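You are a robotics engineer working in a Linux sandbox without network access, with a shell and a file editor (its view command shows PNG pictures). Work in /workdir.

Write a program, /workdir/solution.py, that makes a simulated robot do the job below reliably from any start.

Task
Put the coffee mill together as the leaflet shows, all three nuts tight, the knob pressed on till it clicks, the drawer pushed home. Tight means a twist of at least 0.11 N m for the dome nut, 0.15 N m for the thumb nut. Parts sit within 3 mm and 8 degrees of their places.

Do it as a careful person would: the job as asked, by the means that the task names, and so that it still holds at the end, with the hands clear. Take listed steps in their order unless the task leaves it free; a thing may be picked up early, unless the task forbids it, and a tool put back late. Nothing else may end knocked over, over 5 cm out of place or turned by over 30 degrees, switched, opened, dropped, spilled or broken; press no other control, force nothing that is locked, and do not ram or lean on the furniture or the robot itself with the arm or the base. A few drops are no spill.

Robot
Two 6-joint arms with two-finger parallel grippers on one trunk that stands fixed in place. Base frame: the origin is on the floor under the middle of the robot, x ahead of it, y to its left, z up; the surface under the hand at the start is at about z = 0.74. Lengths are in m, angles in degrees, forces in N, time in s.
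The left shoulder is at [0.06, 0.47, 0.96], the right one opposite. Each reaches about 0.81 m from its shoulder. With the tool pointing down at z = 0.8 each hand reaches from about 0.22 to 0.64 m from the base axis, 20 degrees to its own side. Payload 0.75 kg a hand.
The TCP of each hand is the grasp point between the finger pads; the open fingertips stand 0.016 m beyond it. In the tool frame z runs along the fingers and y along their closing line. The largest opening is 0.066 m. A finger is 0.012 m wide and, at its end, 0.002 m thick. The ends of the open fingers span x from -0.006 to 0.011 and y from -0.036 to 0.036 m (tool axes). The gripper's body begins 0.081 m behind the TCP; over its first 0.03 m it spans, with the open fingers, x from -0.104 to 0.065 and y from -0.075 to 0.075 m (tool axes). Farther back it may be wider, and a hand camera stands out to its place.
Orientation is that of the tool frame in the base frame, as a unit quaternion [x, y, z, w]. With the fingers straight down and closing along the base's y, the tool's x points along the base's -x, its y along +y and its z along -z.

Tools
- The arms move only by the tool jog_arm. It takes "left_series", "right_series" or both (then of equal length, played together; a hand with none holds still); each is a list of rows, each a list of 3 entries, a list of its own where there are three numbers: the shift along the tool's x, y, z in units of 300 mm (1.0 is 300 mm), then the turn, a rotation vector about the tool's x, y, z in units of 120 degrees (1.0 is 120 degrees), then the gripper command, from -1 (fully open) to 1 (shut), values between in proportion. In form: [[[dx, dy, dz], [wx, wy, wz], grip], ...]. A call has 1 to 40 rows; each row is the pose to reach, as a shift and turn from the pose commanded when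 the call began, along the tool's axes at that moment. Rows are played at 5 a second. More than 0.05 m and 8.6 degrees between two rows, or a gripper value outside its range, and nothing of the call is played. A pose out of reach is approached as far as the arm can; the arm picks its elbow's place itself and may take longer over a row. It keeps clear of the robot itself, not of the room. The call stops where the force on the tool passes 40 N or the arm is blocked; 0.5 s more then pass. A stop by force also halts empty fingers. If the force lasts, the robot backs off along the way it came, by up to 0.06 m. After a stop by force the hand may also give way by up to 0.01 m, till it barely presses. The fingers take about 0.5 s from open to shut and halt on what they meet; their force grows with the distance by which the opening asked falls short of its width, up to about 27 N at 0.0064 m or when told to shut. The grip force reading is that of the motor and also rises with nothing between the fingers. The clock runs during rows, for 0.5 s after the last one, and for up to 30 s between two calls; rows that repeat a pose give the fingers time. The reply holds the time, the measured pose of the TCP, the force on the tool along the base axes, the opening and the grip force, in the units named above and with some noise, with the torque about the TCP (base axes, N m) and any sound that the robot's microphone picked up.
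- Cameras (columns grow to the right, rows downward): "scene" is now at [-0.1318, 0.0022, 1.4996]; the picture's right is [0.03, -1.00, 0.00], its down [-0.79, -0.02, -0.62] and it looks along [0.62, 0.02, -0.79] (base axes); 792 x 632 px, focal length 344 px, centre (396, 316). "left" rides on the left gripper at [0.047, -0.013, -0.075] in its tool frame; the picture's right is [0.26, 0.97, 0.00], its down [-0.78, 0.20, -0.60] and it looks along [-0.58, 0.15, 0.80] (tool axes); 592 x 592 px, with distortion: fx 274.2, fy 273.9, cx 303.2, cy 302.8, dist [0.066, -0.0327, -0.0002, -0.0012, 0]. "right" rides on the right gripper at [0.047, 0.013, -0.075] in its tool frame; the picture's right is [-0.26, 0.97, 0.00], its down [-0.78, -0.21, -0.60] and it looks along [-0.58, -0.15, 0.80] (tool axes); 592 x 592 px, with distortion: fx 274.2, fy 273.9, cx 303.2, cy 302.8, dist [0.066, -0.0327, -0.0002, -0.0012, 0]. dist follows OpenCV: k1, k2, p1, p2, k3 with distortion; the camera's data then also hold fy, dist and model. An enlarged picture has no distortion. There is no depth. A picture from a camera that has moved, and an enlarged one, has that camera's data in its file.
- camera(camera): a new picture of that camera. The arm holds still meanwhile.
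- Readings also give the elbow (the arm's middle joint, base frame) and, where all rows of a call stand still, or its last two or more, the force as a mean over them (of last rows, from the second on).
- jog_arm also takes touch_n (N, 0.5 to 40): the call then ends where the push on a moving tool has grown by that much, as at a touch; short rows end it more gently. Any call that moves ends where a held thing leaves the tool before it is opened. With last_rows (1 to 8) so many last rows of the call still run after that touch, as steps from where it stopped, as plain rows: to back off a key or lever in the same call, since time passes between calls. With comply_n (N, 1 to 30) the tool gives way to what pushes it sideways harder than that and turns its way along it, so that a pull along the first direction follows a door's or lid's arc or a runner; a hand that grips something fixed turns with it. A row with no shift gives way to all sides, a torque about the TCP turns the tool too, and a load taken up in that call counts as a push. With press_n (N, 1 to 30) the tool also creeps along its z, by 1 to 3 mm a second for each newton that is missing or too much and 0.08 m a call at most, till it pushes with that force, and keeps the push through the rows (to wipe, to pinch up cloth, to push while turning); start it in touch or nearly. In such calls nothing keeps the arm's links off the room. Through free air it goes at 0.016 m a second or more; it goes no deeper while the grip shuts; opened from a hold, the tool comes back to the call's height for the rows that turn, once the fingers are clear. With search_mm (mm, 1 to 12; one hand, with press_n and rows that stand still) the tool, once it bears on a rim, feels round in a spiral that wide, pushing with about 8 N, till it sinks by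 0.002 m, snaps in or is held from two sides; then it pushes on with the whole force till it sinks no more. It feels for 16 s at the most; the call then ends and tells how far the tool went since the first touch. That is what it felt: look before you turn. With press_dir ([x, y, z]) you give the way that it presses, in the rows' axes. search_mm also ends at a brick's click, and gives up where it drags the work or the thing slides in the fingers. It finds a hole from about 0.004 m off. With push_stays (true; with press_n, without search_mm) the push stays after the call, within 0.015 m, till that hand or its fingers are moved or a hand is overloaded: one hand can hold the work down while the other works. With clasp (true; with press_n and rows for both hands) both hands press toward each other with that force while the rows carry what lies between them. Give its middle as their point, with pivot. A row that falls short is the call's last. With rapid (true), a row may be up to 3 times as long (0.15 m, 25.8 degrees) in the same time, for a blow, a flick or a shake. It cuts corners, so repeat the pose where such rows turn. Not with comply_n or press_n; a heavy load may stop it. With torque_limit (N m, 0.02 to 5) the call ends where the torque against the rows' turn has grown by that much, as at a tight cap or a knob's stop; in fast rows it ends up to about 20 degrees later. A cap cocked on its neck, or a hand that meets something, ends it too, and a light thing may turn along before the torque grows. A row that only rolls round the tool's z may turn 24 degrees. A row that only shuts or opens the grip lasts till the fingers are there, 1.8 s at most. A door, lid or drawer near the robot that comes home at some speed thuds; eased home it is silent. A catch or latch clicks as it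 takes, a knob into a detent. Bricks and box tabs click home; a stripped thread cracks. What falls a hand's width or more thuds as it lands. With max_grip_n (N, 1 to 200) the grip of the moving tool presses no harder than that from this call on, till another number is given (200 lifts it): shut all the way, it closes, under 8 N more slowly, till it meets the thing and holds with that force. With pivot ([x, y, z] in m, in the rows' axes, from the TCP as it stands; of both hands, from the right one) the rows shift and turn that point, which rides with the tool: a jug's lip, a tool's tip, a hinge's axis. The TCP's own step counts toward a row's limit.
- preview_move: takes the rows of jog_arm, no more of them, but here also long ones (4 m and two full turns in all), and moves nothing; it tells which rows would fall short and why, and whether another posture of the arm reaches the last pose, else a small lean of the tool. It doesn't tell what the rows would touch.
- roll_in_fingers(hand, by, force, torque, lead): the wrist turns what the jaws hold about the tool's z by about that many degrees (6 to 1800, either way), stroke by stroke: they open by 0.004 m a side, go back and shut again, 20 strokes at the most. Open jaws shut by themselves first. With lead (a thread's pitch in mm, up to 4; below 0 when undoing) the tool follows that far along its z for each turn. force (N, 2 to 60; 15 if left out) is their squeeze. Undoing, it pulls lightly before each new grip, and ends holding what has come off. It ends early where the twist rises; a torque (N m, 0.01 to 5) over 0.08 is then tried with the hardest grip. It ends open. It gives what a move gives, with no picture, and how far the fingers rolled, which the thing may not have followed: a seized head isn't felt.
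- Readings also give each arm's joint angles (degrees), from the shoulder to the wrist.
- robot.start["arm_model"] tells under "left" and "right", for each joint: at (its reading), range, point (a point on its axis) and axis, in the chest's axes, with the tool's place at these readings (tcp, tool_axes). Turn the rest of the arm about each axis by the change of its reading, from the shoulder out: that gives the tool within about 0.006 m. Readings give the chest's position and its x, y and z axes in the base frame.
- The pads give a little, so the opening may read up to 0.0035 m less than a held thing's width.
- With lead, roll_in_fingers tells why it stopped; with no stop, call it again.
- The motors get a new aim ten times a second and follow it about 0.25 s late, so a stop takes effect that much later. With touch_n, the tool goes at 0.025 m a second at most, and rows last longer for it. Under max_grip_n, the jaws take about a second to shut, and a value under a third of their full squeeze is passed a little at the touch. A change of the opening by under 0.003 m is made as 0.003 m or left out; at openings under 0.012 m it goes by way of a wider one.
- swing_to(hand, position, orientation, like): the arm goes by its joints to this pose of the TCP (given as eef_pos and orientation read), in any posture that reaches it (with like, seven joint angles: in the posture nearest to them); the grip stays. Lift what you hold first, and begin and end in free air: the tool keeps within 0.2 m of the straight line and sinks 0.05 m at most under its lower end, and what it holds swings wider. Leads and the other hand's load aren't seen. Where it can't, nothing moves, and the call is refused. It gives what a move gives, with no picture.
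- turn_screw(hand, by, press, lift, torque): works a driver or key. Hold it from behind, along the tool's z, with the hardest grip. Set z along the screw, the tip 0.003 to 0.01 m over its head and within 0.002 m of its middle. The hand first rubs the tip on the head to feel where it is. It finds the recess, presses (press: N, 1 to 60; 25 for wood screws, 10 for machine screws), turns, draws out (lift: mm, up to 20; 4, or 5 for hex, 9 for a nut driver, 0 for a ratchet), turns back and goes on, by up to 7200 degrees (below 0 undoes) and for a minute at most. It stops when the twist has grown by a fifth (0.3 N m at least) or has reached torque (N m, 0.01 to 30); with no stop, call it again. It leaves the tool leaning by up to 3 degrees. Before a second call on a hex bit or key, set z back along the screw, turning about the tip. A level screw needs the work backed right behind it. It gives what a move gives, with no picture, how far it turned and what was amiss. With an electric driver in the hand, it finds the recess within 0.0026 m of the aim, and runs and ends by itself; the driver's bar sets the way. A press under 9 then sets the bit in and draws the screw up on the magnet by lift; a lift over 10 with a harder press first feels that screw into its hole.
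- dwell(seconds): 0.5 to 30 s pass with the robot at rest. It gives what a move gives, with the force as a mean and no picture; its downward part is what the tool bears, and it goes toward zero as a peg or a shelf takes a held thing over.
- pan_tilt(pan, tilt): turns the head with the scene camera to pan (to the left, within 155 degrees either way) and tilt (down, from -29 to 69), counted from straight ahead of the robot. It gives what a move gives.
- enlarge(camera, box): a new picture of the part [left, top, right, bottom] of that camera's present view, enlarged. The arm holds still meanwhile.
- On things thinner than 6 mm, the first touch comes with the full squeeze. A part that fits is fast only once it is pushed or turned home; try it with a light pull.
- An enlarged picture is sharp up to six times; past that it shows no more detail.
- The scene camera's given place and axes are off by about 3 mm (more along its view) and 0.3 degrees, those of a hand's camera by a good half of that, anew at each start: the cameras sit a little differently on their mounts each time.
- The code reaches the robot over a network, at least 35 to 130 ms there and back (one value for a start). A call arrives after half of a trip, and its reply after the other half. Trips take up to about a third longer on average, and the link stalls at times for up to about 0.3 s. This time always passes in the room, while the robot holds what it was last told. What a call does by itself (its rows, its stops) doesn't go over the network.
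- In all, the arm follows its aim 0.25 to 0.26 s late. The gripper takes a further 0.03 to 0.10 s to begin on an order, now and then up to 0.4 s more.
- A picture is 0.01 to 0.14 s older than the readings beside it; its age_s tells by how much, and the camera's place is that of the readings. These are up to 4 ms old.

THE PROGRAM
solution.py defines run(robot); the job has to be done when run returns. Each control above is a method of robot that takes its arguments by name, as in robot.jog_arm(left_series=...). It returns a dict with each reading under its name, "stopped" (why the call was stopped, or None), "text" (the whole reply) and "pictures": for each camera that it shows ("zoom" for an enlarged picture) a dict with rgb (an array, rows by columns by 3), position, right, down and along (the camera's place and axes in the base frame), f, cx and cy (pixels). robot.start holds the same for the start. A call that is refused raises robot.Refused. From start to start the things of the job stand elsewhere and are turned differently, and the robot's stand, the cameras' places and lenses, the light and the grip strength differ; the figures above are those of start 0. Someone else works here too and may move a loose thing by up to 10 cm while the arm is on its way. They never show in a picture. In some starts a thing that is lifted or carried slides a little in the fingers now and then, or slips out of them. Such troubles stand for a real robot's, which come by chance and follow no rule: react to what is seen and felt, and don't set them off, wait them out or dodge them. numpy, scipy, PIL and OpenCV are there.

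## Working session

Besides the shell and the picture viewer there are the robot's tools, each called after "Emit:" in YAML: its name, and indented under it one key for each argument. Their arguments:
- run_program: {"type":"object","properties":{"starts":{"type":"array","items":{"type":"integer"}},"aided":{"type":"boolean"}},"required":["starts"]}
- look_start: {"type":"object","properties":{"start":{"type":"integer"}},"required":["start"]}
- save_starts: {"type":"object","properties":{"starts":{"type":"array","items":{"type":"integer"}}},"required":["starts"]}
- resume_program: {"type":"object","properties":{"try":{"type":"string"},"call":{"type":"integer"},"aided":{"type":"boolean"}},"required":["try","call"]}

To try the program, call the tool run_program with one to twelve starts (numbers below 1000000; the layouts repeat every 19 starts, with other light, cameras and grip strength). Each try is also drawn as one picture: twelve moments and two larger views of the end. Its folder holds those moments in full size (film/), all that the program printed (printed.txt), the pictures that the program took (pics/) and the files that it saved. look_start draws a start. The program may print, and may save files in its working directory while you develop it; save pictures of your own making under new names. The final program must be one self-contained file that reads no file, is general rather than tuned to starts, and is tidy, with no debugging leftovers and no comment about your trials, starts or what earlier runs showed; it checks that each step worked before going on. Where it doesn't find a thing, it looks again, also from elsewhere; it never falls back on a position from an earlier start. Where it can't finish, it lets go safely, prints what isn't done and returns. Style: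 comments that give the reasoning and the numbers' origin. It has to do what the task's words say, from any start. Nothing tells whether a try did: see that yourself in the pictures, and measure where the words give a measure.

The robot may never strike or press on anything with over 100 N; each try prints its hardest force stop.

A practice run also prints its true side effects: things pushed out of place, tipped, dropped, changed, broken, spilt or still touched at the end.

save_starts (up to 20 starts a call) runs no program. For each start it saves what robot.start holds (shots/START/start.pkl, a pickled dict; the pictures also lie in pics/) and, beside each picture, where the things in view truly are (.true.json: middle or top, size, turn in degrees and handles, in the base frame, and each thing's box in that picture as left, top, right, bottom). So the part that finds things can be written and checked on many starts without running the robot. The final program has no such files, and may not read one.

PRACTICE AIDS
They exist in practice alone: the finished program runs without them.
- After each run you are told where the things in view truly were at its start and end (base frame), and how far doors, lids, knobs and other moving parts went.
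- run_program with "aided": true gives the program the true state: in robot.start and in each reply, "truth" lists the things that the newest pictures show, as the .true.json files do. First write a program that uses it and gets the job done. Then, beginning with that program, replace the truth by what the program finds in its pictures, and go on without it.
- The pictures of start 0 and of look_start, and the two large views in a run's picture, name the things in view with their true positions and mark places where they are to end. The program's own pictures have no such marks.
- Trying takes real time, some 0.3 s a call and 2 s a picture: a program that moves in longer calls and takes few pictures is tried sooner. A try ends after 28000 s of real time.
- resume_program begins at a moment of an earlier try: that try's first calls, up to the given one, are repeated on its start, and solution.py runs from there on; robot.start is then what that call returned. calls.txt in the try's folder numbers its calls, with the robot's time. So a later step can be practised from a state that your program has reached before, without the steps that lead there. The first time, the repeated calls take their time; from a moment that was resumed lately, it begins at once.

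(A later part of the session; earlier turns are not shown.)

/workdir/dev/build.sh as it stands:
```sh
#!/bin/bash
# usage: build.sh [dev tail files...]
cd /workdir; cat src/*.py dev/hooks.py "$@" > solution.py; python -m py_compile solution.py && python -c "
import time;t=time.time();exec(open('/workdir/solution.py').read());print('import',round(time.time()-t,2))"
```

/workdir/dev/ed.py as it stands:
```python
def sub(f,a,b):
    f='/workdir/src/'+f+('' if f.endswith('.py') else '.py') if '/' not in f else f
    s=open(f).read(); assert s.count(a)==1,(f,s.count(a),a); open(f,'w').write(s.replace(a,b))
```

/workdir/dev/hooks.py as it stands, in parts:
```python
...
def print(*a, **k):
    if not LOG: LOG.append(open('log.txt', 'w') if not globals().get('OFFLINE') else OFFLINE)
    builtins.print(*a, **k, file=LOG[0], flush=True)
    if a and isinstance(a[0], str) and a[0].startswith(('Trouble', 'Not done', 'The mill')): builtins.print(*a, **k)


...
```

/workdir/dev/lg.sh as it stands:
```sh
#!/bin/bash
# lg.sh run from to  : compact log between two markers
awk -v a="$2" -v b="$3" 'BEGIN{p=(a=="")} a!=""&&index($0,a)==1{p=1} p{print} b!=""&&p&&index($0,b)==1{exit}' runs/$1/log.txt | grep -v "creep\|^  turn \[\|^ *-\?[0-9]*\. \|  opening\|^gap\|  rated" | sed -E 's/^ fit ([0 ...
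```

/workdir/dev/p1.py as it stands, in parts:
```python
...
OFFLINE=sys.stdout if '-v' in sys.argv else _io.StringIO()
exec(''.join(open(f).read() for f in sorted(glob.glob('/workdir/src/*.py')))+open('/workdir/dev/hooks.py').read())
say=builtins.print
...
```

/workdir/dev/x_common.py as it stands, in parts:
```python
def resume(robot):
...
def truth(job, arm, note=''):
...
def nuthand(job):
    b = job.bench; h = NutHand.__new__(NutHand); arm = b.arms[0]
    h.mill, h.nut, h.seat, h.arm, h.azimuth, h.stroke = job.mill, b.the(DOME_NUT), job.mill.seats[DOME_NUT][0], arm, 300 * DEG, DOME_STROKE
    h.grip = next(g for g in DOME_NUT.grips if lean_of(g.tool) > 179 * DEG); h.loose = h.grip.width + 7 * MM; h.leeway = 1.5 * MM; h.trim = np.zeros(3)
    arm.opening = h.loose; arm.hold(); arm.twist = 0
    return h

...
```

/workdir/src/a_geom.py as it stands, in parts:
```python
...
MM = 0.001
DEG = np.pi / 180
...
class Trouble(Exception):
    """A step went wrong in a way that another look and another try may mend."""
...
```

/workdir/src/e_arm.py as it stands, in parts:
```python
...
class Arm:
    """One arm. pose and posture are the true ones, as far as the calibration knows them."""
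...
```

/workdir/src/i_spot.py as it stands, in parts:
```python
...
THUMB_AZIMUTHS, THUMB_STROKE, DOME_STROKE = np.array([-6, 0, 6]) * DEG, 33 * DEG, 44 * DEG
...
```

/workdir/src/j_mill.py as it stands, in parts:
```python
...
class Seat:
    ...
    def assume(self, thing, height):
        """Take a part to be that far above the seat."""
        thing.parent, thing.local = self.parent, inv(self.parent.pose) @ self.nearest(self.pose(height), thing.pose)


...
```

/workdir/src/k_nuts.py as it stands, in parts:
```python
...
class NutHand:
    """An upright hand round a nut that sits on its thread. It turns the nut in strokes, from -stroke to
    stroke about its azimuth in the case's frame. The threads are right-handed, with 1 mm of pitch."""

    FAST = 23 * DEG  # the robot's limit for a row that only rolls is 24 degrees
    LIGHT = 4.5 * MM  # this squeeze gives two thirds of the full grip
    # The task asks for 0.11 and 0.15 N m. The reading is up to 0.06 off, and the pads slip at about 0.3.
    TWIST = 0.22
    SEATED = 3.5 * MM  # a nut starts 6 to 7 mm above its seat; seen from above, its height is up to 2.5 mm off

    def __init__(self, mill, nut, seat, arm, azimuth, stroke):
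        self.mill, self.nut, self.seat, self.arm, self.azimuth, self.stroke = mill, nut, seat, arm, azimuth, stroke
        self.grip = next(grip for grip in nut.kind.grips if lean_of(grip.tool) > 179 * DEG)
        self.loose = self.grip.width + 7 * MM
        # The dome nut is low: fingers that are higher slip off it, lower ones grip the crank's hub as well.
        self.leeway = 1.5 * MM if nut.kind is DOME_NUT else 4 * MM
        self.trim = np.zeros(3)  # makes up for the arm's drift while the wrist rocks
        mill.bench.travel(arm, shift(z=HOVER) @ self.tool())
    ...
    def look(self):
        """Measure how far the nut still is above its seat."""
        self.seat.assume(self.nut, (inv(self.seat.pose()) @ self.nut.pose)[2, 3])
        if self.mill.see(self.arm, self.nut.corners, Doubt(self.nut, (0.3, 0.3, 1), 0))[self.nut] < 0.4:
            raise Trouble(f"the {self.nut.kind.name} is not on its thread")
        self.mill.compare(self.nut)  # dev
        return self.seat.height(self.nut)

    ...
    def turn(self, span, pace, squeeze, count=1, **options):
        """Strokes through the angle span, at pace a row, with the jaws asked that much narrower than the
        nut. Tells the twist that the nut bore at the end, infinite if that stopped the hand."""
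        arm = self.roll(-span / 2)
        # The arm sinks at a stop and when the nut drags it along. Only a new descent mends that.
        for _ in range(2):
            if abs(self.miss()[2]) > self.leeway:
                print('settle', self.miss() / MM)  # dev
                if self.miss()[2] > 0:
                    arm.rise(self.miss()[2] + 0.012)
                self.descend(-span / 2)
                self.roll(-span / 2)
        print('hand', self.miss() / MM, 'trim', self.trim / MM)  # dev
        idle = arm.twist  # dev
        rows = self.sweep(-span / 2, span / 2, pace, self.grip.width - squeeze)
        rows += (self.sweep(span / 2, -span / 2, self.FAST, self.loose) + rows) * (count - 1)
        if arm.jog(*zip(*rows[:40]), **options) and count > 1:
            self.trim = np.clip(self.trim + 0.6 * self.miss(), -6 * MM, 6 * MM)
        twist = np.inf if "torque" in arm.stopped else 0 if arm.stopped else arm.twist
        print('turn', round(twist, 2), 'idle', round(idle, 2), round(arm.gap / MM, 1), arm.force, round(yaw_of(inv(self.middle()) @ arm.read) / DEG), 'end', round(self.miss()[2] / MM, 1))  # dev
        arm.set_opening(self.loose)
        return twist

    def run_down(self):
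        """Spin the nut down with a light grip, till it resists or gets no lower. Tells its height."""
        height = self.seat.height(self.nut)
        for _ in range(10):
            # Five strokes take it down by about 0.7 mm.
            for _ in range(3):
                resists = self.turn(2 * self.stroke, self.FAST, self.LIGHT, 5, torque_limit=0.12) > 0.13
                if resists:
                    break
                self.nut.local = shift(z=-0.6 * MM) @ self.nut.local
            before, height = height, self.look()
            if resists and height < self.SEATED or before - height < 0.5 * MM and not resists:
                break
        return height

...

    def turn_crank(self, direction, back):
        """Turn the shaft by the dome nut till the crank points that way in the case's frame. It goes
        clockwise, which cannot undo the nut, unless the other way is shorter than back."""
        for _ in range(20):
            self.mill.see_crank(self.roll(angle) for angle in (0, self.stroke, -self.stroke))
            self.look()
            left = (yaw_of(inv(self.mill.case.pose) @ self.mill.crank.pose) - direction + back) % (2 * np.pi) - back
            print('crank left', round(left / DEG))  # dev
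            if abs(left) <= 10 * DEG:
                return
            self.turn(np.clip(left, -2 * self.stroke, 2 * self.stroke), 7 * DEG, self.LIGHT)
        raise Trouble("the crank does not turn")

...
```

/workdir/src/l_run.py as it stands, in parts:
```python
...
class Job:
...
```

```bash
cd /workdir; cat dev/ed.py; grep -n "THUMB_STROKE\|DOME_STROKE" src/*.py | head; cat src/l_run.py; cat dev/hooks.py
```

```text
def sub(f,a,b):
    f='/workdir/src/'+f+('' if f.endswith('.py') else '.py') if '/' not in f else f
    s=open(f).read(); assert s.count(a)==1,(f,s.count(a),a); open(f,'w').write(s.replace(a,b))
src/i_spot.py:7:THUMB_AZIMUTHS, THUMB_STROKE, DOME_STROKE = np.array([-6, 0, 6]) * DEG, 33 * DEG, 44 * DEG
src/i_spot.py:65:        costs = sum(strokes(x, 0.111, THUMB_AZIMUTHS, THUMB_STROKE) for x in (-0.07, 0.07))
src/i_spot.py:66:        costs += strokes(0, 0.185, np.arange(0, 360, 30) * DEG, DOME_STROKE)
src/k_nuts.py:155:        _, arm, azimuth = self.azimuths(nut, seat, THUMB_STROKE, outward + THUMB_AZIMUTHS)[0]
src/k_nuts.py:156:        hand = NutHand(self.mill, nut, seat, arm, azimuth, THUMB_STROKE)
src/k_nuts.py:166:        for effort, arm, azimuth in self.azimuths(nut, seat, DOME_STROKE, np.arange(0, 360, 30) * DEG):
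src/k_nuts.py:177:            swept = sum((arm.body(arm.links.inverse(over @ spin(z=turn)), 0.032) for turn in np.linspace(-1, 1, 5) * DOME_STROKE), [])
src/k_nuts.py:195:        hand, holder = NutHand(self.mill, nut, seat, arm, azimuth, DOME_STROKE), self.bench.other(arm)
src/k_nuts.py:205:        hand.tighten(2 * DOME_STROKE)


# ---------------------------------------------------------------- the job

class Job:
    TRIES = 6  # for each step

    def __init__(self, robot):
        self.bench = Bench(robot)
        self.survey = Survey(self.bench)
        self.hands = Hands(self.bench, self.survey)
        self.spot, self.mill = WorkSpot(self.hands), Mill(self.hands)
        self.nuts = Nuts(self.mill)

    def steps(self):
        """The leaflet's steps in their order. Each checks its own result, and can be begun again."""
        def parts(*kinds):
            return [(f"the {kind.name} put in", partial(self.mill.add, kind)) for kind in kinds]

        return [("the parts found", self.look_round), ("the case set within reach", self.spot.place_case),
                *parts(CONE, RING, HOPPER),
                ("the first thumb nut tight", partial(self.nuts.thumb_nut, 0)),
                ("the second thumb nut tight", partial(self.nuts.thumb_nut, 1)),
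                *parts(BUSH, SPRING, COLLAR, CRANK),
                ("the dome nut tight", self.nuts.dome_nut), ("the knob pressed on", self.mill.press_knob),
                ("the drawer pushed home", self.mill.push_drawer)]

    def look_round(self):
        for arm in self.bench.arms:
            arm.hold()
        self.survey.overview()
        self.bench.calibrate()
        self.survey.look_closer()

    def clear_hands(self):
        """Set down what a hand still holds, note what it has lost, and take the hands out of the work."""
        # The hand that leans most may be under the other one.
        for arm in sorted(self.bench.arms, key=lambda arm: lean_of(arm.pose)):
            arm.hold()
            thing = next((thing for thing in self.bench.things if thing.parent is arm), None)
            if thing is None:
                if not self.bench.parked(arm):
                    self.hands.let_go(arm)
            elif thing.kind is CASE:
                self.hands.release(thing)
            elif arm.gap > 3 * MM:
                if thing.kind is DRAWER:
                    self.mill.back_out(thing)
                self.bench.retreat(arm)
                self.hands.see_held(thing)
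                self.hands.put_back(thing)
            else:
                # What slipped out over its seat may have dropped into it.
                seats = [seat for seat in self.mill.seats.get(thing.kind, []) if norm(offset(seat.pose(), thing.pose)[:2]) < 0.01]
                if seats:
                    seats[0].assume(thing, seats[0].rest)
                else:
                    thing.parent = thing.local = None
                self.hands.let_go(arm)

    def recover(self):
        self.clear_hands()
        self.survey.overview()
        self.survey.look_closer()

    def attempt(self, step):
        """Tells whether a step came off."""
        for count in range(self.TRIES):
            try:
                if count:
                    self.recover()
                step()
                return True
            except Exception as trouble:  # whatever went wrong, the hands have to be cleared
                print(f"Trouble: {trouble}.")
                if not isinstance(trouble, Trouble): print('Trouble', traceback.format_exc())  # dev
        return False

    def finish(self):
        self.clear_hands()
        for arm in self.bench.arms:
            self.bench.park(arm)

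    def run(self, first=0):
        steps = self.steps()[first:]
        while steps and self.attempt(steps[0][1]):
            self.mill.checkpoint(f's{len(self.steps()) - len(steps) + 1:02d}')  # dev
            steps.pop(0)
        self.attempt(self.finish)
        print("Not done: " + ", ".join(name for name, _ in steps) + "." if steps else "The mill is put together.")


def run(robot):
    Job(robot).run()


# ================================================================ development hooks
import pickle, time, io, base64, zlib, traceback
np.set_printoptions(precision=3, suppress=True, linewidth=220)
KINDS = {k.name: k for k in list(globals().values()) if isinstance(k, Kind)}
TRUE_NAMES = {'mill case': CASE, 'cone burr': CONE, 'ring burr': RING, 'bean hopper': HOPPER, 'thumb nut': THUMB_NUT, 'shaft bush': BUSH,
              'burr spring': SPRING, 'thrust collar': COLLAR, 'mill crank': CRANK, 'dome nut': DOME_NUT, 'crank knob': KNOB,
              'grounds drawer': DRAWER, 'parts block': BLOCK, 'coffee mill leaflet': LEAFLET}


class Spy:
    """Counts calls and keeps the last truth."""
    def __init__(self, robot, calls=0):
        self.r, self.start, self.Refused, self.calls, self.t, self.pics = robot, robot.start, robot.Refused, calls, 0, 0
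        self.truth = robot.start.get('truth') or []; self.all = list(self.truth)

    def __getattr__(self, name):
        def call(**kw):
            r = getattr(self.r, name)(**kw)
            self.calls += 1
            self.pics += len(r.get('pictures') or {})
            self.t = r.get('t', self.t)
            if r.get('pictures'): self.truth = r.get('truth') or []; self.all += self.truth
            extra = [l for l in r['text'].split('\n') if name not in ('camera', 'enlarge') and not any(l.startswith(k) for k in ('t:', 'left_', 'right_', 'chest', 'head pan', 'left joints', 'right joints', 'truth'))]
            if extra or r['stopped']: print(f'   [{self.calls} {name}]', r['stopped'], ' | '.join(extra)[:400])
            return r
        return call


def true_pose(t):
    k = TRUE_NAMES[t['name']]
    W = standing(*t['centre'][:2], t['foot_top_z'][0], t['yaw'] * DEG)
    if t['tilt'] > 45:
        return standing(*t['centre'], t['yaw'] * DEG + np.pi) @ spin(y=t['tilt'] * DEG) @ shift(*-k.shape.middle)
    return W @ shift(*(-k.shape.middle * [1, 1, 0]))


COUNT = [0]
def fitted(self, pictures, sights, x, slots):
    COUNT[0] += 1
    ims = []
    for p in pictures:
        im = p.rgb.copy()
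        for own in sights.values():
            for s in own:
                if s.picture is p and len(s.points):
                    for u in np.rint(p.pixels(carry(s.place(x), s.points))).astype(int):
                        im[max(u[1], 0):u[1] + 2, max(u[0], 0):u[0] + 2] = (0, 255, 0)
        ims.append(im)
    names = '+'.join(t.kind.name.split()[0] for t in slots)
    h = max(i.shape[0] for i in ims)
    cv2.imwrite(f'ov{COUNT[0]:03d}_{names}.jpg', np.hstack([np.pad(i, ((0, h - i.shape[0]), (0, 0), (0, 0))) for i in ims])[..., ::-1], [1, 85])
    with open(f'fit{COUNT[0]:03d}.pkl', 'wb') as f:
        pickle.dump(dict(pics=self.robot.pics, cams=[(p.pose, p.given, p.f, p.centre) for p in pictures], fingers=[[at for _, at in p.fingers] for p in pictures], arms=[(a.side, a.pose, a.gap) for a in self.arms],
                         things=[(t.kind.name, t.local, self.things.index(t.parent) if t.parent in self.things else getattr(t.parent, 'side', None)) for t in self.things],
                         doubts=[(self.things.index(t), d.axes, d.spread, d.pivot, x[sl]) for t, (d, sl) in slots.items()], truth=self.robot.truth), f)
    print(f' fit {COUNT[0]} call {self.robot.calls} t {self.robot.t}:', '; '.join(
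        f'{t.kind.name} {(x[sl] @ d.axes)[:3] / MM} {(x[sl] @ d.axes)[3:] / DEG}'.replace('  ', ' ') for t, (d, sl) in
        [(t, (d, sl)) for t, (d, sl) in slots.items()]), '|', ' '.join(f'{t.kind.name.split()[0]}:' + '/'.join(f'{s.support:.2f}({len(s.points)})' for s in own) for t, own in sights.items()))
Bench.fitted = fitted
np.set_printoptions(precision=1, suppress=True, linewidth=220)


class _P(pickle.Pickler):
    def persistent_id(self, o):
        if isinstance(o, Spy): return 'robot'
        if isinstance(o, Kind): return 'kind:' + o.name
        if isinstance(o, Picture): return 'pic:' + repr((o.f, o.centre.tolist(), o.size.tolist()))
    def reducer_override(self, o):
        if type(o).__name__ in ('Arm', 'Linkage', 'Thing', 'Bench', 'Hands', 'Job', 'Survey', 'WorkSpot', 'Mill', 'Nuts', 'Seat'):
            return (getattr, (Make(), 'x')) if False else (dict, (), None, None, iter([('__cls__', type(o).__name__), *o.__dict__.items()]))
        return NotImplemented


def dump_state(obj, name):
    with open(name, 'wb') as f: _P(f).dump((obj, obj.bench.robot.calls, COUNT[0]))


def load_state(blob, robot):
    class U(pickle.Unpickler):
        def persistent_load(self, i):
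            if i == 'robot': return robot
            if i.startswith('kind:'): return KINDS[i[5:]]
            f, c, s = eval(i[4:]); p = Picture.__new__(Picture); p.f, p.centre, p.size = f, np.array(c), np.array(s); return p
    raw, robot.calls, COUNT[0] = U(io.BytesIO(zlib.decompress(base64.b64decode(blob)))).load()
    memo = {}
    def build(o):
        if id(o) in memo: return memo[id(o)]
        if isinstance(o, dict) and '__cls__' in o:
            cls = globals()[o['__cls__']]; n = memo[id(o)] = cls.__new__(cls)
            n.__dict__.update({k: build(v) for k, v in o.items() if k != '__cls__'}); return n
        if type(o) is list: n = memo[id(o)] = []; n += [build(v) for v in o]; return n
        if type(o) is dict: return {k: build(v) for k, v in o.items()}
        return o
    return build(raw)


def truth_things(bench, noise=2 * MM):
    rng = np.random.default_rng(1)
    for t in bench.robot.all:
        if t['name'] in TRUE_NAMES and t['centre'][0] < 1:
            k, W = TRUE_NAMES[t['name']], true_pose(t)
            if not any(o.kind is k and norm(o.pose[:3, 3] - W[:3, 3]) < .02 for o in bench.things):
                bench.things.append(Thing(k, shift(*(rng.normal(size=2) * noise), 0) @ W))
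    print([(t.kind.name) for t in bench.things])


JOB = []
def checkpoint(self, name):
    job = JOB[0]
    for a in job.bench.arms: a.heard = ''
    dump_state(job, f'state_{name}.pkl'); print(f'=== {name} at call', job.bench.robot.calls, 't', job.bench.robot.t, 'cpu', round(time.process_time()))
Mill.checkpoint = checkpoint


def rated(self, score, kind, place, thing):
    if thing and score > .25: print('  rated', kind.name, round(score, 2), place[:2, 3] / MM, round(lean_of(place) / DEG), round(yaw_of(place) / DEG))
Survey.rated = rated


def compare(self, thing):
    T = [t for t in self.bench.robot.truth if t['centre'][0] < 1]
    cases = [t for t in T if TRUE_NAMES.get(t['name']) is CASE]
    own = [t for t in T if TRUE_NAMES.get(t['name']) is thing.kind]
    if cases and own:
        C = true_pose(cases[0]); mine = inv(self.case.pose) @ thing.pose
        if abs(wrap(yaw_of(C) - yaw_of(self.case.pose))) > 1.5: C = C @ spin(z=np.pi)
        t = min(own, key=lambda t: norm(offset(inv(C) @ true_pose(t), mine)[:3])); L = inv(C) @ true_pose(t)
        print('  TRUE', thing.kind.name, L[:3, 3] / MM, 'yaw', round(yaw_of(L) / DEG), 'tilt', t['tilt'], '| mine', mine[:3, 3] / MM, round(yaw_of(mine) / DEG), '| case', C[:2, 3] / MM, round(yaw_of(C) / DEG, 1))
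Mill.compare = compare

import builtins
LOG = []
def print(*a, **k):
    if not LOG: LOG.append(open('log.txt', 'w') if not globals().get('OFFLINE') else OFFLINE)
    builtins.print(*a, **k, file=LOG[0], flush=True)
    if a and isinstance(a[0], str) and a[0].startswith(('Trouble', 'Not done', 'The mill')): builtins.print(*a, **k)


def run(robot):
    spy = Spy(robot)
    try:
        if 'BLOB' in globals():
            JOB.append(load_state(BLOB, spy)); JOB[0].bench.tell(robot.start) if 'left_eef_pos' in robot.start else None
        else:
            JOB.append(Job(spy))
        if 'LAST' in globals():
            steps = JOB[0].steps()[:LAST]; JOB[0].steps = lambda: steps
        JOB[0].run(globals().get('FIRST', 0))
    except Exception:
        print(traceback.format_exc()); builtins.print(traceback.format_exc()[-900:])
    builtins.print('calls', spy.calls, 't', spy.t, 'pics', spy.pics, 'cpu', round(time.process_time()))
```

```bash
cd /workdir; cp -r src dev/old/src_ctx9a; cat > /tmp/e.py <<'E'
import sys; sys.path.insert(0,'/workdir/dev')
from ed import sub
sub('k_nuts','''about its azimuth in the case's frame. The threads are right-handed, with 1 mm of pitch."""''','''about its azimuth in the case's frame. The threads are right-handed, with 0.8 to 1 mm of pitch."""''')
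sub('k_nuts','''    TWIST = 0.22
''','''    TWIST = 0.22
    HOLD = 0.15  # N m that a tight nut has to bear the other way; a loose one turns at 0.05
''')
sub('k_nuts','''        """Strokes through the angle span, at pace a row, with the jaws asked that much narrower than the
        nut. Tells the twist that the nut bore at the end, infinite if that stopped the hand."""''','''        """Strokes clockwise through the angle span, at pace a row, with the jaws asked that much narrower
        than the nut. Tells the twist that the nut bore at the end, infinite if that stopped the hand."""''')
sub('k_nuts','''0 if arm.stopped else arm.twist
''','''0 if arm.stopped else arm.twist * np.sign(span)
''')
a=open('/workdir/src/k_nuts.py').read()
i,j=a.index('    def run_down(self):'),a.index('    def turn_crank(')
a=a[:i]+'''    def run(self, way):
        """Spin the nut down (way = 1) or up (-1) with a light grip, till it resists or gets no farther.
        Tells its height."""
        height = self.seat.height(self.nut)
        for _ in range(10):
            # Five strokes move it by about 0.6 mm.
            for _ in range(3):
                resists = self.turn(2 * self.stroke * way, self.FAST, self.LIGHT, 5, torque_limit=0.12) > 0.13
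                if resists:
                    break
                self.seat.assume(self.nut, min(self.seat.height(self.nut) - 0.6 * MM * way, self.seat.rest))
            before, height = height, self.look()
            if resists and height < self.SEATED or (before - height) * way < 0.5 * MM and not resists:
                break
        return height

    def tighten(self, span):
        """Run the nut down, then turn it slowly with the full grip till it bears the twist again and again."""
        def bears(span, twist, strokes):
            return any(self.turn(span, 2.5 * DEG, self.grip.width, torque_limit=twist) > twist for _ in range(strokes))

        for _ in range(5):
            if self.run(1) < self.SEATED and all(bears(span, self.TWIST, 5) for _ in range(2)):
                # A nut that binds just above its seat stops the hand too, but comes loose at a touch.
                # It has to be unscrewed and started anew.
                if not bears(-span, self.HOLD, 1):
                    print('BOUND')  # dev
                    self.run(-1)
                elif bears(span, self.TWIST, 5) and self.look() < self.SEATED:
                    return
        raise Trouble(f"the {self.nut.kind.name} does not get tight")

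'''+a[j:]
open('/workdir/src/k_nuts.py','w').write(a)
E
python /tmp/e.py
cat > dev/x6.py <<'E'

def run(robot):
    job = resume(robot); h = nuthand(job); b = job.bench; holder = b.arms[1]; holder.opening = 0.028
    try:
        h.tighten(2 * DOME_STROKE)
    except Exception:
        builtins.print(traceback.format_exc())
    truth(job, h.arm, 'end')
E
bash dev/build.sh dev/blob.py dev/x_common.py dev/x6.py
```

```text
(no output)
```

Emit:
resume_program:
  try: "041_start1"
  call: 916
  aided: true

```text
start 1: the program ran to its end; ended at 1932 s after 235 calls; force stops 0; side effects: none; picture: runs/049_start1/film.png
truly, at the start (base frame, m): mill case middle [0.374, 0.015, 0.786], turned 111.0 degrees; cone burr middle [0.433, 0.292, 0.796], turned -53.0 degrees; ring burr middle [0.575, 0.14, 0.751], turned 68.0 degrees; bean hopper middle [0.397, -0.265, 0.759], turned -110.0 degrees; shaft bush middle [0.503, 0.524, 0.749], turned -99.0 degrees; burr spring middle [0.321, 0.227, 0.748], turned 91.0 degrees; thrust collar middle [0.6, -0.22, 0.744], turned 178.0 degrees; mill crank middle [0.562, 0.029, 0.752], turned 112.0 degrees; grounds drawer middle [0.558, -0.081, 0.76], turned 72.0 degrees; thumb nut middle [0.504, 0.264, 0.751], turned -94.0 degrees; thumb nut middle [0.645, -0.183, 0.751], turned 68.0 degrees; dome nut middle [0.521, -0.275, 0.748], turned 28.0 degrees; crank knob middle [0.582, -0.418, 0.753], turned 148.0 degrees
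truly, at the end (base frame, m): mill case middle [0.369, 0.033, 0.786], turned 36.0 degrees; cone burr middle [0.371, 0.032, 0.856], turned 27.0 degrees; ring burr middle [0.369, 0.033, 0.823], turned 35.0 degrees; bean hopper middle [0.37, 0.033, 0.839], turned 36.0 degrees; shaft bush middle [0.371, 0.032, 0.858], turned -143.0 degrees; burr spring middle [0.371, 0.031, 0.875], turned 120.0 degrees; thrust collar middle [0.372, 0.032, 0.887], turned -120.0 degrees; mill crank middle [0.394, 0.003, 0.904], turned -52.0 degrees; grounds drawer middle [0.558, -0.081, 0.76], turned 72.0 degrees; thumb nut middle [0.312, -0.008, 0.835], turned -150.0 degrees; thumb nut middle [0.426, 0.074, 0.835], turned 85.0 degrees; dome nut middle [0.372, 0.031, 0.912], turned -8.0 degrees; crank knob middle [0.582, -0.418, 0.753], turned 148.0 degrees; coffee mill leaflet middle [0.758, 0.14, 0.873], turned -88.0 degrees; parts block middle [0.5, 0.39, 0.752], turned -90.0 degrees
end crank -52 play 11 tilts 2 2 nut 325 z [0.903, 0.92] cz 0.904
```

```bash
cd /workdir; grep -v "creep\|^ fit" runs/049_start1/log.txt | cut -c1-130 | grep -v "^hand\|jog_arm" | head -120
```

```text
height dome nut [-0.1  0.1  2.2] 0.0 0
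turn inf idle -0.03 22.4 [  7.2 -11.    7.3] -11 end 0.4
  TRUE dome nut [  2.6  -3.2 164. ] yaw 45 tilt 3 | mine [  2.6  -3.7 165.3] 106 | case [369.  33.] 36.0
height dome nut [-0.1  0.1  2.1] 0.0 0
turn inf idle -0.01 22.4 [-7.5 10.   0.8] -15 end -0.8
turn inf idle -0.02 23.1 [-3.8  6.3 -0.2] -35 end 0.0
turn 0.04 idle -0.03 22.9 [ 5.1 -7.2  5.2] -44 end -0.5
BOUND
height dome nut [-0.1  0.1  2.1] 0.0 0
turn -0.02 idle -0.04 30.8 [ 4.6 -7.   4.2] 43 end -1.9
height dome nut [-0.1  0.1  2.1] 0.0 0
turn -0.02 idle 0.04 30.8 [-0.3  0.7  0.5] 43 end 0.2
height dome nut [ 0.  -0.   2.7] 0.0 0
turn -0.01 idle 0.07 31.0 [ 1.1 -1.2  1.9] 43 end 0.4
height dome nut [0.  0.  3.3] 0.0 0
  TRUE dome nut [  1.3  -3.4 166. ] yaw -145 tilt 2 | mine [  1.9  -3.6 166.8] 116 | case [369.  33.] 36.0
height dome nut [ 0.  -0.1  3.7] 0.0 0
settle [0.7 0.4 2.5]
settle [ 0.1 -0.4  2.3]
turn -0.02 idle 0.01 30.8 [-6.8 10.5 -3.7] 43 end 2.0
height dome nut [ 0.  -0.1  3.7] 0.0 0
settle [ 0.3 -0.3  2.2]
turn 0.0 idle 0.0 30.8 [  7.3 -10.    4. ] 43 end 0.1
height dome nut [ 0.  -0.   4.3] 0.0 0
settle [ 0.2 -0.1  2. ]
turn -0.01 idle 0.03 30.8 [ 3.1 -5.2  1.5] 43 end 2.0
height dome nut [0.  0.  4.9] 0.0 0
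  TRUE dome nut [  2.1  -4.  167. ] yaw -46 tilt 3 | mine [  2.3  -4.4 168.4] 116 | case [369.  33.] 36.0
height dome nut [-0.1 -0.1  5.4] 0.0 0
settle [ 1.  -0.6  2.7]
turn 0.03 idle 0.01 31.2 [-7.5  9.6 -3. ] 43 end -0.8
height dome nut [-0.1 -0.1  5.4] 0.0 0
turn 0.0 idle 0.05 30.8 [ 7.1 -9.9  4.2] 43 end -1.9
height dome nut [0. 0. 6.] 0.0 0
turn 0.02 idle 0.02 30.8 [ 2.4 -4.   1.1] 43 end 2.0
height dome nut [0.  0.  6.6] 0.0 0
  TRUE dome nut [  2.9  -4.6 168. ] yaw 74 tilt 3 | mine [  2.6  -4.7 169.4] 116 | case [369.  33.] 36.0
height dome nut [-0.1 -0.2  6.5] 0.0 0
turn inf idle 0.05 23.1 [  8.8 -12.    6.1] 2 end -1.8
  TRUE dome nut [  1.3  -3.4 169. ] yaw -152 tilt 2 | mine [  1.3  -3.9 169.6] 118 | case [369.  33.] 36.0
height dome nut [-0.   0.1  6.6] 0.0 0
turn inf idle -0.01 22.4 [ 10.3 -13.3  10.1] 33 end -0.5
  TRUE dome nut [  0.7  -4.2 169. ] yaw -160 tilt 2 | mine [  0.9  -4.5 169.4] 117 | case [369.  33.] 36.0
height dome nut [-0.1  0.1  6.4] 0.0 0
settle [ 1.4 -0.3 -1.9]
turn -0.01 idle 0.0 31.2 [-6.4 10.1 -3.2] 43 end -0.6
height dome nut [-0.1  0.1  6.4] 0.0 0
turn -0.01 idle 0.05 31.2 [-7.6  9.6 -3.3] 43 end -0.1
height dome nut [-0. -0.  7.] 0.0 0
turn 0.02 idle 0.07 31.0 [-1.9  2.5  0.2] 43 end -0.1
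height dome nut [ 0. -0.  7.] 0.0 0
  TRUE dome nut [  2.1  -4.  168. ] yaw -42 tilt 2 | mine [  1.8  -4.5 169.4] 118 | case [369.  33.] 36.0
height dome nut [-0.1 -0.   6.6] 0.0 0
height dome nut [-0.1 -0.   6.6] 0.0 0
settle [ 0.2 -0.1 -1.9]
settle [-0.2  0.2 -3.1]
turn -0.05 idle 0.01 30.8 [-1.   0.1  0.9] -43 end -0.7
height dome nut [-0.1 -0.   6.6] 0.0 0
turn -0.0 idle -0.01 31.2 [ 0.7 -1.6  0.7] -43 end -1.1
height dome nut [-0.  0.  6.] 0.0 0
settle [-0.3  0.7 -1.5]
turn -0.02 idle -0.01 31.2 [-3.7  5.7 -2.2] -44 end 1.8
height dome nut [-0.  -0.   5.4] 0.0 0
  TRUE dome nut [  1.3  -3.4 167. ] yaw -142 tilt 2 | mine [  1.7  -3.7 168.2] 113 | case [369.  33.] 36.0
height dome nut [-0.2  0.   5.3] 0.0 0
turn -0.01 idle -0.04 30.8 [-4.1  5.2 -2.4] -43 end -0.1
height dome nut [-0.2  0.   5.3] 0.0 0
turn -0.01 idle -0.06 31.0 [  7.7 -10.5   3.1] -43 end -0.0
height dome nut [0.  0.  4.7] 0.0 0
turn -0.03 idle -0.04 30.8 [ 1.9 -4.6  1.3] -43 end -0.2
height dome nut [ 0.  -0.   4.1] 0.0 0
  TRUE dome nut [  0.7  -4.2 165. ] yaw 106 tilt 2 | mine [  1.   -3.8 166.5] 109 | case [369.  33.] 36.0
height dome nut [0.  0.1 3.4] 0.0 0
turn -0.01 idle 0.0 31.0 [  8.1 -10.9   4.2] -43 end -0.9
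height dome nut [0.  0.1 3.4] 0.0 0
settle [-0.4 -0.8 -2.5]
settle [-0.3 -0.1 -2.4]
turn -0.04 idle -0.01 31.0 [  6.3 -10.    3.7] -43 end 0.3
height dome nut [-0.   0.   2.8] 0.0 0
turn inf idle -0.06 30.8 [  9.1 -10.3   4.2] 26 end 1.6
  TRUE dome nut [  1.3  -3.4 163. ] yaw 51 tilt 2 | mine [  1.2  -4.  164.4] 112 | case [369.  33.] 36.0
height dome nut [-0.  -0.1  1.4] 0.0 0
settle [1.  0.1 1.7]
settle [-0.3 -0.4  1.5]
turn inf idle -0.02 23.1 [-2.7  4.5 -0.2] -35 end 3.1
settle [-0.  -0.8  4.4]
turn 0.26 idle 0.03 22.7 [  9.5 -12.9   4.9] 43 end 1.6
settle [-0.9 -0.7  1.5]
turn inf idle 0.02 22.4 [ 3.8 -5.5  4.2] 29 end 1.3
settle [ 1.4 -0.6  1.7]
turn inf idle -0.04 22.4 [-4.5  6.5  0. ] 1 end 0.7
  TRUE dome nut [  1.3  -3.4 163. ] yaw -44 tilt 2 | mine [  1.4  -4.  164.4] 107 | case [369.  33.] 36.0
height dome nut [-0.  -0.   1.4] 0.0 0
T end crank -52 play 11 tilts 2 2 nut 325 z [0.903, 0.92] cz 0.904
```

```bash
cd /workdir; cat dev/t_full.py; cat > dev/t_cap.py <<'E'

_jog = Arm.jog
def _capped(self, *a, **k):
    if self.robot.t > 2700: builtins.print('time cap'); raise SystemExit
    return _jog(self, *a, **k)
Arm.jog = _capped
Job.TRIES = 4
E
bash dev/build.sh dev/t_cap.py
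```

```text
Job.TRIES = 3
```

Emit:
run_program:
  starts: [53,54,43,40]

```text
start 53: the program ran to its end; ended at 1848 s after 1337 calls; force stops 0; side effects: none; picture: runs/050_start53/film.png
truly, at the start (base frame, m): mill case middle [0.404, 0.072, 0.786], turned 45.0 degrees; cone burr middle [0.608, 0.165, 0.796], turned -30.0 degrees; ring burr middle [0.601, 0.368, 0.751], turned 19.0 degrees; bean hopper middle [0.611, -0.281, 0.759], turned 165.0 degrees; shaft bush middle [0.416, 0.377, 0.749], turned 27.0 degrees; burr spring middle [0.596, 0.309, 0.748], turned 121.0 degrees; thrust collar middle [0.425, -0.395, 0.744], turned -125.0 degrees; mill crank middle [0.448, -0.184, 0.752], turned -92.0 degrees; grounds drawer middle [0.403, 0.293, 0.76], turned 81.0 degrees; thumb nut middle [0.328, 0.536, 0.751], turned -148.0 degrees; thumb nut middle [0.609, 0.016, 0.751], turned 86.0 degrees; dome nut middle [0.306, -0.137, 0.748], turned 134.0 degrees; crank knob middle [0.364, -0.351, 0.753], turned 111.0 degrees
truly, at the end (base frame, m): mill case middle [0.369, -0.001, 0.786], turned 132.0 degrees; cone burr middle [0.368, -0.001, 0.856], turned -149.0 degrees; ring burr middle [0.369, -0.002, 0.823], turned -48.0 degrees; bean hopper middle [0.369, -0.002, 0.839], turned 132.0 degrees; shaft bush middle [0.368, -0.001, 0.858], turned -93.0 degrees; burr spring middle [0.368, -0.001, 0.875], turned 73.0 degrees; thrust collar middle [0.367, 0.0, 0.887], turned -92.0 degrees; mill crank middle [0.342, 0.027, 0.904], turned 133.0 degrees; grounds drawer middle [0.393, 0.019, 0.77], turned 132.0 degrees; thumb nut middle [0.322, 0.051, 0.835], turned 110.0 degrees; thumb nut middle [0.416, -0.054, 0.835], turned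 -11.0 degrees; dome nut middle [0.367, 0.001, 0.912], turned 119.0 degrees; crank knob middle [0.317, 0.053, 0.918], turned -103.0 degrees; parts block middle [0.5, 0.44, 0.752], turned -90.0 degrees
The mill is put together.
calls 1337 t 1848.5 pics 244 cpu 273

start 54: the program ran to its end; ended at 550 s after 367 calls; force stops 0; side effects: none; picture: runs/050_start54/film.png
truly, at the start (base frame, m): mill case middle [0.463, 0.003, 0.786], turned -92.0 degrees; cone burr middle [0.58, 0.33, 0.796], turned 69.0 degrees; ring burr middle [0.585, 0.112, 0.751], turned -156.0 degrees; bean hopper middle [0.56, -0.21, 0.759], turned -91.0 degrees; shaft bush middle [0.372, 0.224, 0.749], turned -56.0 degrees; burr spring middle [0.549, 0.4, 0.748], turned 40.0 degrees; thrust collar middle [0.458, -0.289, 0.744], turned -140.0 degrees; mill crank middle [0.405, -0.197, 0.752], turned 147.0 degrees; grounds drawer middle [0.49, 0.25, 0.76], turned -84.0 degrees; thumb nut middle [0.408, 0.356, 0.751], turned -143.0 degrees; thumb nut middle [0.637, -0.024, 0.751], turned -32.0 degrees; dome nut middle [0.33, -0.213, 0.748], turned 23.0 degrees; crank knob middle [0.31, -0.459, 0.753], turned 111.0 degrees; parts block middle [0.5, 0.39, 0.752], turned -90.0 degrees
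truly, at the end (base frame, m): mill case middle [0.398, -0.042, 0.786], turned 139.0 degrees; cone burr middle [0.399, -0.043, 0.856], turned 9.0 degrees; ring burr middle [0.399, -0.042, 0.823], turned 139.0 degrees; bean hopper middle [0.398, -0.041, 0.839], turned -41.0 degrees; shaft bush middle [0.372, 0.224, 0.749], turned -56.0 degrees; thrust collar middle [0.458, -0.289, 0.744], turned -140.0 degrees; mill crank middle [0.405, -0.197, 0.752], turned 147.0 degrees; grounds drawer middle [0.49, 0.25, 0.76], turned -84.0 degrees; thumb nut middle [0.408, 0.356, 0.751], turned -143.0 degrees; thumb nut middle [0.451, -0.088, 0.836], turned 39.0 degrees; dome nut middle [0.33, -0.213, 0.748], turned 23.0 degrees; crank knob middle [0.31, -0.459, 0.753], turned 111.0 degrees; parts block middle [0.5, 0.39, 0.752], turned -90.0 degrees
Trouble: the case is not where it was seen.
Trouble: the case is not where it was seen.
Trouble: the case is not where it was seen.
Trouble: the case is not where it was seen.
Not done: the first thumb nut tight, the second thumb nut tight, the bush put in, the spring put in, the collar put in, the crank put in, the dome nut tight, the knob pressed on, the drawer pushed home.
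calls 367 t 550.3 pics 107 cpu 106

start 43: the program ran to its end; ended at 774 s after 427 calls; force stops 0; side effects: none; picture: runs/050_start43/film.png
truly, at the start (base frame, m): mill case middle [0.498, 0.101, 0.786], turned 90.0 degrees; cone burr middle [0.291, 0.321, 0.749], turned -91.0 degrees; ring burr middle [0.366, 0.174, 0.751], turned -164.0 degrees; bean hopper middle [0.484, -0.135, 0.759], turned 68.0 degrees; shaft bush middle [0.53, 0.449, 0.749], turned 167.0 degrees; burr spring middle [0.278, 0.376, 0.748], turned -59.0 degrees; thrust collar middle [0.45, -0.276, 0.744], turned 43.0 degrees; mill crank middle [0.304, -0.159, 0.752], turned 116.0 degrees; grounds drawer middle [0.38, 0.479, 0.76], turned 90.0 degrees; thumb nut middle [0.368, -0.036, 0.751], turned -21.0 degrees; thumb nut middle [0.264, 0.068, 0.751], turned 132.0 degrees; dome nut middle [0.336, -0.279, 0.748], turned -152.0 degrees; crank knob middle [0.316, 0.066, 0.753], turned -102.0 degrees; parts block middle [0.394, 0.33, 0.752], turned -80.0 degrees; coffee mill leaflet middle [0.699, 0.063, 0.873], turned -88.0 degrees
truly, at the end (base frame, m): mill case middle [0.348, 0.03, 0.786], turned 45.0 degrees; cone burr middle [0.348, 0.03, 0.856], turned 12.0 degrees; ring burr middle [0.348, 0.177, 0.751], turned 163.0 degrees; bean hopper middle [0.484, -0.135, 0.759], turned 68.0 degrees; shaft bush middle [0.53, 0.449, 0.749], turned 167.0 degrees; burr spring middle [0.278, 0.376, 0.748], turned -59.0 degrees; thrust collar middle [0.45, -0.276, 0.744], turned 43.0 degrees; mill crank middle [0.304, -0.159, 0.752], turned 116.0 degrees; grounds drawer middle [0.38, 0.479, 0.76], turned 90.0 degrees; thumb nut middle [0.351, -0.12, 0.751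], turned -49.0 degrees; thumb nut middle [0.262, 0.118, 0.751], turned 133.0 degrees; dome nut middle [0.336, -0.279, 0.748], turned -152.0 degrees; crank knob middle [0.318, 0.213, 0.753], turned 59.0 degrees; parts block middle [0.393, 0.332, 0.752], turned -75.0 degrees
Trouble: the knob is not where it was seen.
Trouble: the cone burr is not where it was seen.
Trouble: the fingers met something above the ring burr.
Trouble: the fingers met something above the ring burr.
Trouble: the fingers met something above the ring burr.
Trouble: the jaws missed the ring burr.
Not done: the ring burr put in, the hopper put in, the first thumb nut tight, the second thumb nut tight, the bush put in, the spring put in, the collar put in, the crank put in, the dome nut tight, the knob pressed on, the drawer pushed home.
calls 427 t 773.8 pics 132 cpu 249

start 40: the program ran to its end; ended at 1235 s after 852 calls; force stops 0; side effects: none; picture: runs/050_start40/film.png
truly, at the start (base frame, m): mill case middle [0.476, 0.104, 0.786], turned 176.0 degrees; cone burr middle [0.322, 0.41, 0.796], turned -38.0 degrees; ring burr middle [0.354, 0.294, 0.751], turned 177.0 degrees; bean hopper middle [0.486, -0.097, 0.759], turned -128.0 degrees; shaft bush middle [0.429, 0.287, 0.749], turned 62.0 degrees; burr spring middle [0.518, 0.536, 0.748], turned -86.0 degrees; thrust collar middle [0.325, -0.024, 0.744], turned -98.0 degrees; mill crank middle [0.353, -0.105, 0.752], turned 95.0 degrees; grounds drawer middle [0.528, 0.291, 0.76], turned -117.0 degrees; thumb nut middle [0.309, 0.145, 0.751], turned 129.0 degrees; thumb nut middle [0.635, -0.141, 0.751], turned 122.0 degrees; dome nut middle [0.427, -0.228, 0.748], turned -169.0 degrees; crank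 knob middle [0.319, -0.308, 0.753], turned 131.0 degrees
truly, at the end (base frame, m): mill case middle [0.401, -0.019, 0.786], turned 136.0 degrees; cone burr middle [0.401, -0.019, 0.856], turned -140.0 degrees; ring burr middle [0.401, -0.018, 0.823], turned 46.0 degrees; bean hopper middle [0.402, -0.019, 0.839], turned -44.0 degrees; shaft bush middle [0.402, -0.019, 0.858], turned -63.0 degrees; thrust collar middle [0.402, -0.019, 0.887], turned -111.0 degrees; mill crank middle [0.373, -0.042, 0.902], turned -140.0 degrees; grounds drawer middle [0.528, 0.291, 0.76], turned -117.0 degrees; thumb nut middle [0.351, 0.03, 0.835], turned 109.0 degrees; thumb nut middle [0.452, -0.067, 0.835], turned 116.0 degrees; dome nut middle [0.401, -0.019, 0.917], turned -144.0 degrees; crank knob middle [0.319, -0.308, 0.753], turned 131.0 degrees; parts block middle [0.5, 0.44, 0.752], turned -90.0 degrees
Trouble: the case is not where it was seen.
Trouble: no hand reaches the dome nut upright.
Trouble: no hand reaches the dome nut upright.
Trouble: no hand reaches the dome nut upright.
Trouble: no hand reaches the dome nut upright.
Not done: the dome nut tight, the knob pressed on, the drawer pushed home.
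calls 852 t 1235.3 pics 217 cpu 197
```

```bash
cd /workdir; ls -la --time-style=full-iso runs/050_start*/log.txt runs/050_start*/state_s01.pkl; bash dev/lg.sh 050_start54 "=== s05" "Not done" 200 | grep -v creep | tail -70
```

```text
-rw-r--r-- 1 agent agent  70766 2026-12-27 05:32:26.073939915 +0000 runs/050_start40/log.txt
-rw-r--r-- 1 agent agent  10827 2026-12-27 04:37:21.871588208 +0000 runs/050_start40/state_s01.pkl
-rw-r--r-- 1 agent agent  26559 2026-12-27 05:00:52.496590330 +0000 runs/050_start43/log.txt
-rw-r--r-- 1 agent agent  10827 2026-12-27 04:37:37.733338916 +0000 runs/050_start43/state_s01.pkl
-rw-r--r-- 1 agent agent 118625 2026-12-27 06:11:06.011903715 +0000 runs/050_start53/log.txt
-rw-r--r-- 1 agent agent  10827 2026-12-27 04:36:59.370792660 +0000 runs/050_start53/state_s01.pkl
-rw-r--r-- 1 agent agent  28532 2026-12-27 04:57:21.030737797 +0000 runs/050_start54/log.txt
-rw-r--r-- 1 agent agent  10878 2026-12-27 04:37:23.224328278 +0000 runs/050_start54/state_s01.pkl
=== s05 at call 204 t 243.6 cpu 51
plan thumb nut right 10.66 tilt 48 48
F33 c206 t259 thumb:0.94(348)
F34 c208 t261 thumb:0.91(339)
pick thumb nut right miss [ 1.8 0.5 -2.2] [-0. 0.8 0.3]
F35 c217 t268 thumb:0.83(269)
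F36 c220 t275 case:0.80(346)/0.94(196) thumb:0.90(101)/0.90(231) 
F37 c226 t280 case:0.80(348)/0.93(184) thumb:0.96(100)/0.93(241) 
height thumb nut [ 2.5 2. 23.1] 0.2 0
gate [-0.3 -0. -0.2]
left 2.2 [10.9 2.7 10. ]
F38 c242 t292 case:0.81(339)/0.92(112) thumb:0.95(101)/0.88(264) 
height thumb nut [-0.1 -0.5 6.2] 0.7 0
height thumb nut [-0.1 -0.5 6.2] 0.7 0
F39 c247 t297 case:0.93(337)/0.00(0) thumb:0.87(131)/0.86(348) 
height thumb nut [0.2 0.1 5.7] 0.4 0
F40 c250 t301 case:0.92(369)/1.00(32) thumb:0.90(96)/0.88(278) 
height thumb nut [-0.1 -0.2 6.8] 0.0 0
height thumb nut [-0.1 -0.2 6.8] 0.0 0
hand [0.3 0.5 1.4] trim [0. 0. 0.]
turn 0.03 idle -0.01 19.7 [-0.8 -0.6 0. ] 33 end 1.5
height thumb nut [-0.1 -0.2 6.8] 0.0 0
hand [-0.8 -0.3 0.7] trim [-0.6 0.2 0.9]
turn 0.05 idle -0.02 19.9 [-6.6 -9.7 0.6] 33 end 1.6
height thumb nut [0. 0. 6.] 0.0 0
hand [1.5 1.4 1.3] trim [-1.3 1.4 1.9]
turn 0.07 idle -0.01 19.6 [9.2 8.3 0. ] 32 end -0.1
height thumb nut [0. 0. 5.4] 0.0 0
F41 c270 t356 case:0.96(328)/0.00(5) thumb:0.95(129)/0.73(257) 
height thumb nut [0.3 0. 5.3] 0.0 0
settle [3. 0.6 5.9]
hand [ 2.5 -1.3 2.6] trim [-3.5 1.3 1.8]
turn 0.09 idle 0.01 19.7 [ 0.1 -2.9 0.9] 33 end 3.4
height thumb nut [0.3 0. 5.3] 0.0 0
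hand [3.6 2.1 1.8] trim [-2.9 2.6 3.8]
 [282 jog_arm] stopped in row 21 (right hand): the torque grew by the amount asked; the commanded pose is now the measured one stopped in row 21 (right hand): the torque grew by the amount asked; the 
turn inf idle -0.08 28.2 [6.6 7.9 2.3] 12 end -1.8
F42 c286 t388 case:0.96(334)/0.00(0) thumb:0.93(137)/0.70(222) 
height thumb nut [0.3 0.2 3.9] 0.0 0
hand [ 4.3 -3. -3.8] trim [-2.9 2.6 3.8]
turn 0.07 idle -0.01 19.6 [-4.1 -7.8 -0.2] 33 end -4.0
height thumb nut [0.3 0.2 3.9] 0.0 0
hand [ 6.3 -4. -3.8] trim [-2.7 2.3 1.4]
 [291 jog_arm] stopped in row 5 (right hand): the torque grew by the amount asked; the commanded pose is now the measured one stopped in row 5 (right hand): the torque grew by the amount asked; the co
turn inf idle -0.6 28.2 [-7. -9.1 -0.9] 14 end -4.3
F43 c295 t408 case:0.76(338)/0.00(0) thumb:0.93(133)/0.71(223) 
height thumb nut [-0. 0.2 3.7] 0.0 0
hand [ 2. -2.9 -3.4] trim [-2.7 2.3 1.4]
turn 0.07 idle -0.02 19.7 [ -8.1 -11.2 0.9] 33 end -1.3
height thumb nut [-0. 0.2 3.7] 0.0 0
hand [ 2.9 -1.3 -1.2] trim [-3.2 1.7 0.6]
 [300 jog_arm] stopped in row 36 (right hand): the held thing left the tool; the commanded pose is now the measured one stopped in row 36 (right hand): the held thing left the tool; the commanded pose
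turn 0 idle -0.07 15.0 [-6.4 -7.4 -0.3] 10 end 0.2
height thumb nut [0. 0. 3.1] 0.0 0
hand [ 0.7 -0. -0.2] trim [-3.2 1.7 0.6]
 [304 jog_arm] stopped in row 13 (right hand): the torque grew by the amount asked; the commanded pose is now the measured one stopped in row 13 (right hand): the torque grew by the amount asked; the 
turn inf idle -0.15 27.9 [-7.2 -7.9 -1.3] 24 end -2.1
F44 c308 t450 case:0.42(337)/0.00(0) thumb:0.35(116)/0.15(263) 
Trouble: the case is not where it was seen.
F45 c326 t477 case:0.17(389)/0.05(55) thumb:0.85(94)/0.61(332) 
Trouble: the case is not where it was seen.
F46 c344 t507 case:0.19(390)/0.11(63) thumb:0.72(93)/0.51(332) 
Trouble: the case is not where it was seen.
F47 c362 t536 case:0.19(389)/0.07(55) thumb:0.92(95)/0.61(331) 
Trouble: the case is not where it was seen.
Not done: the first thumb nut tight, the second thumb nut tight, the bush put in, the spring put in, the collar put in, the crank put in, the dome nut tight, the knob pressed on, the drawer pushed hom
```

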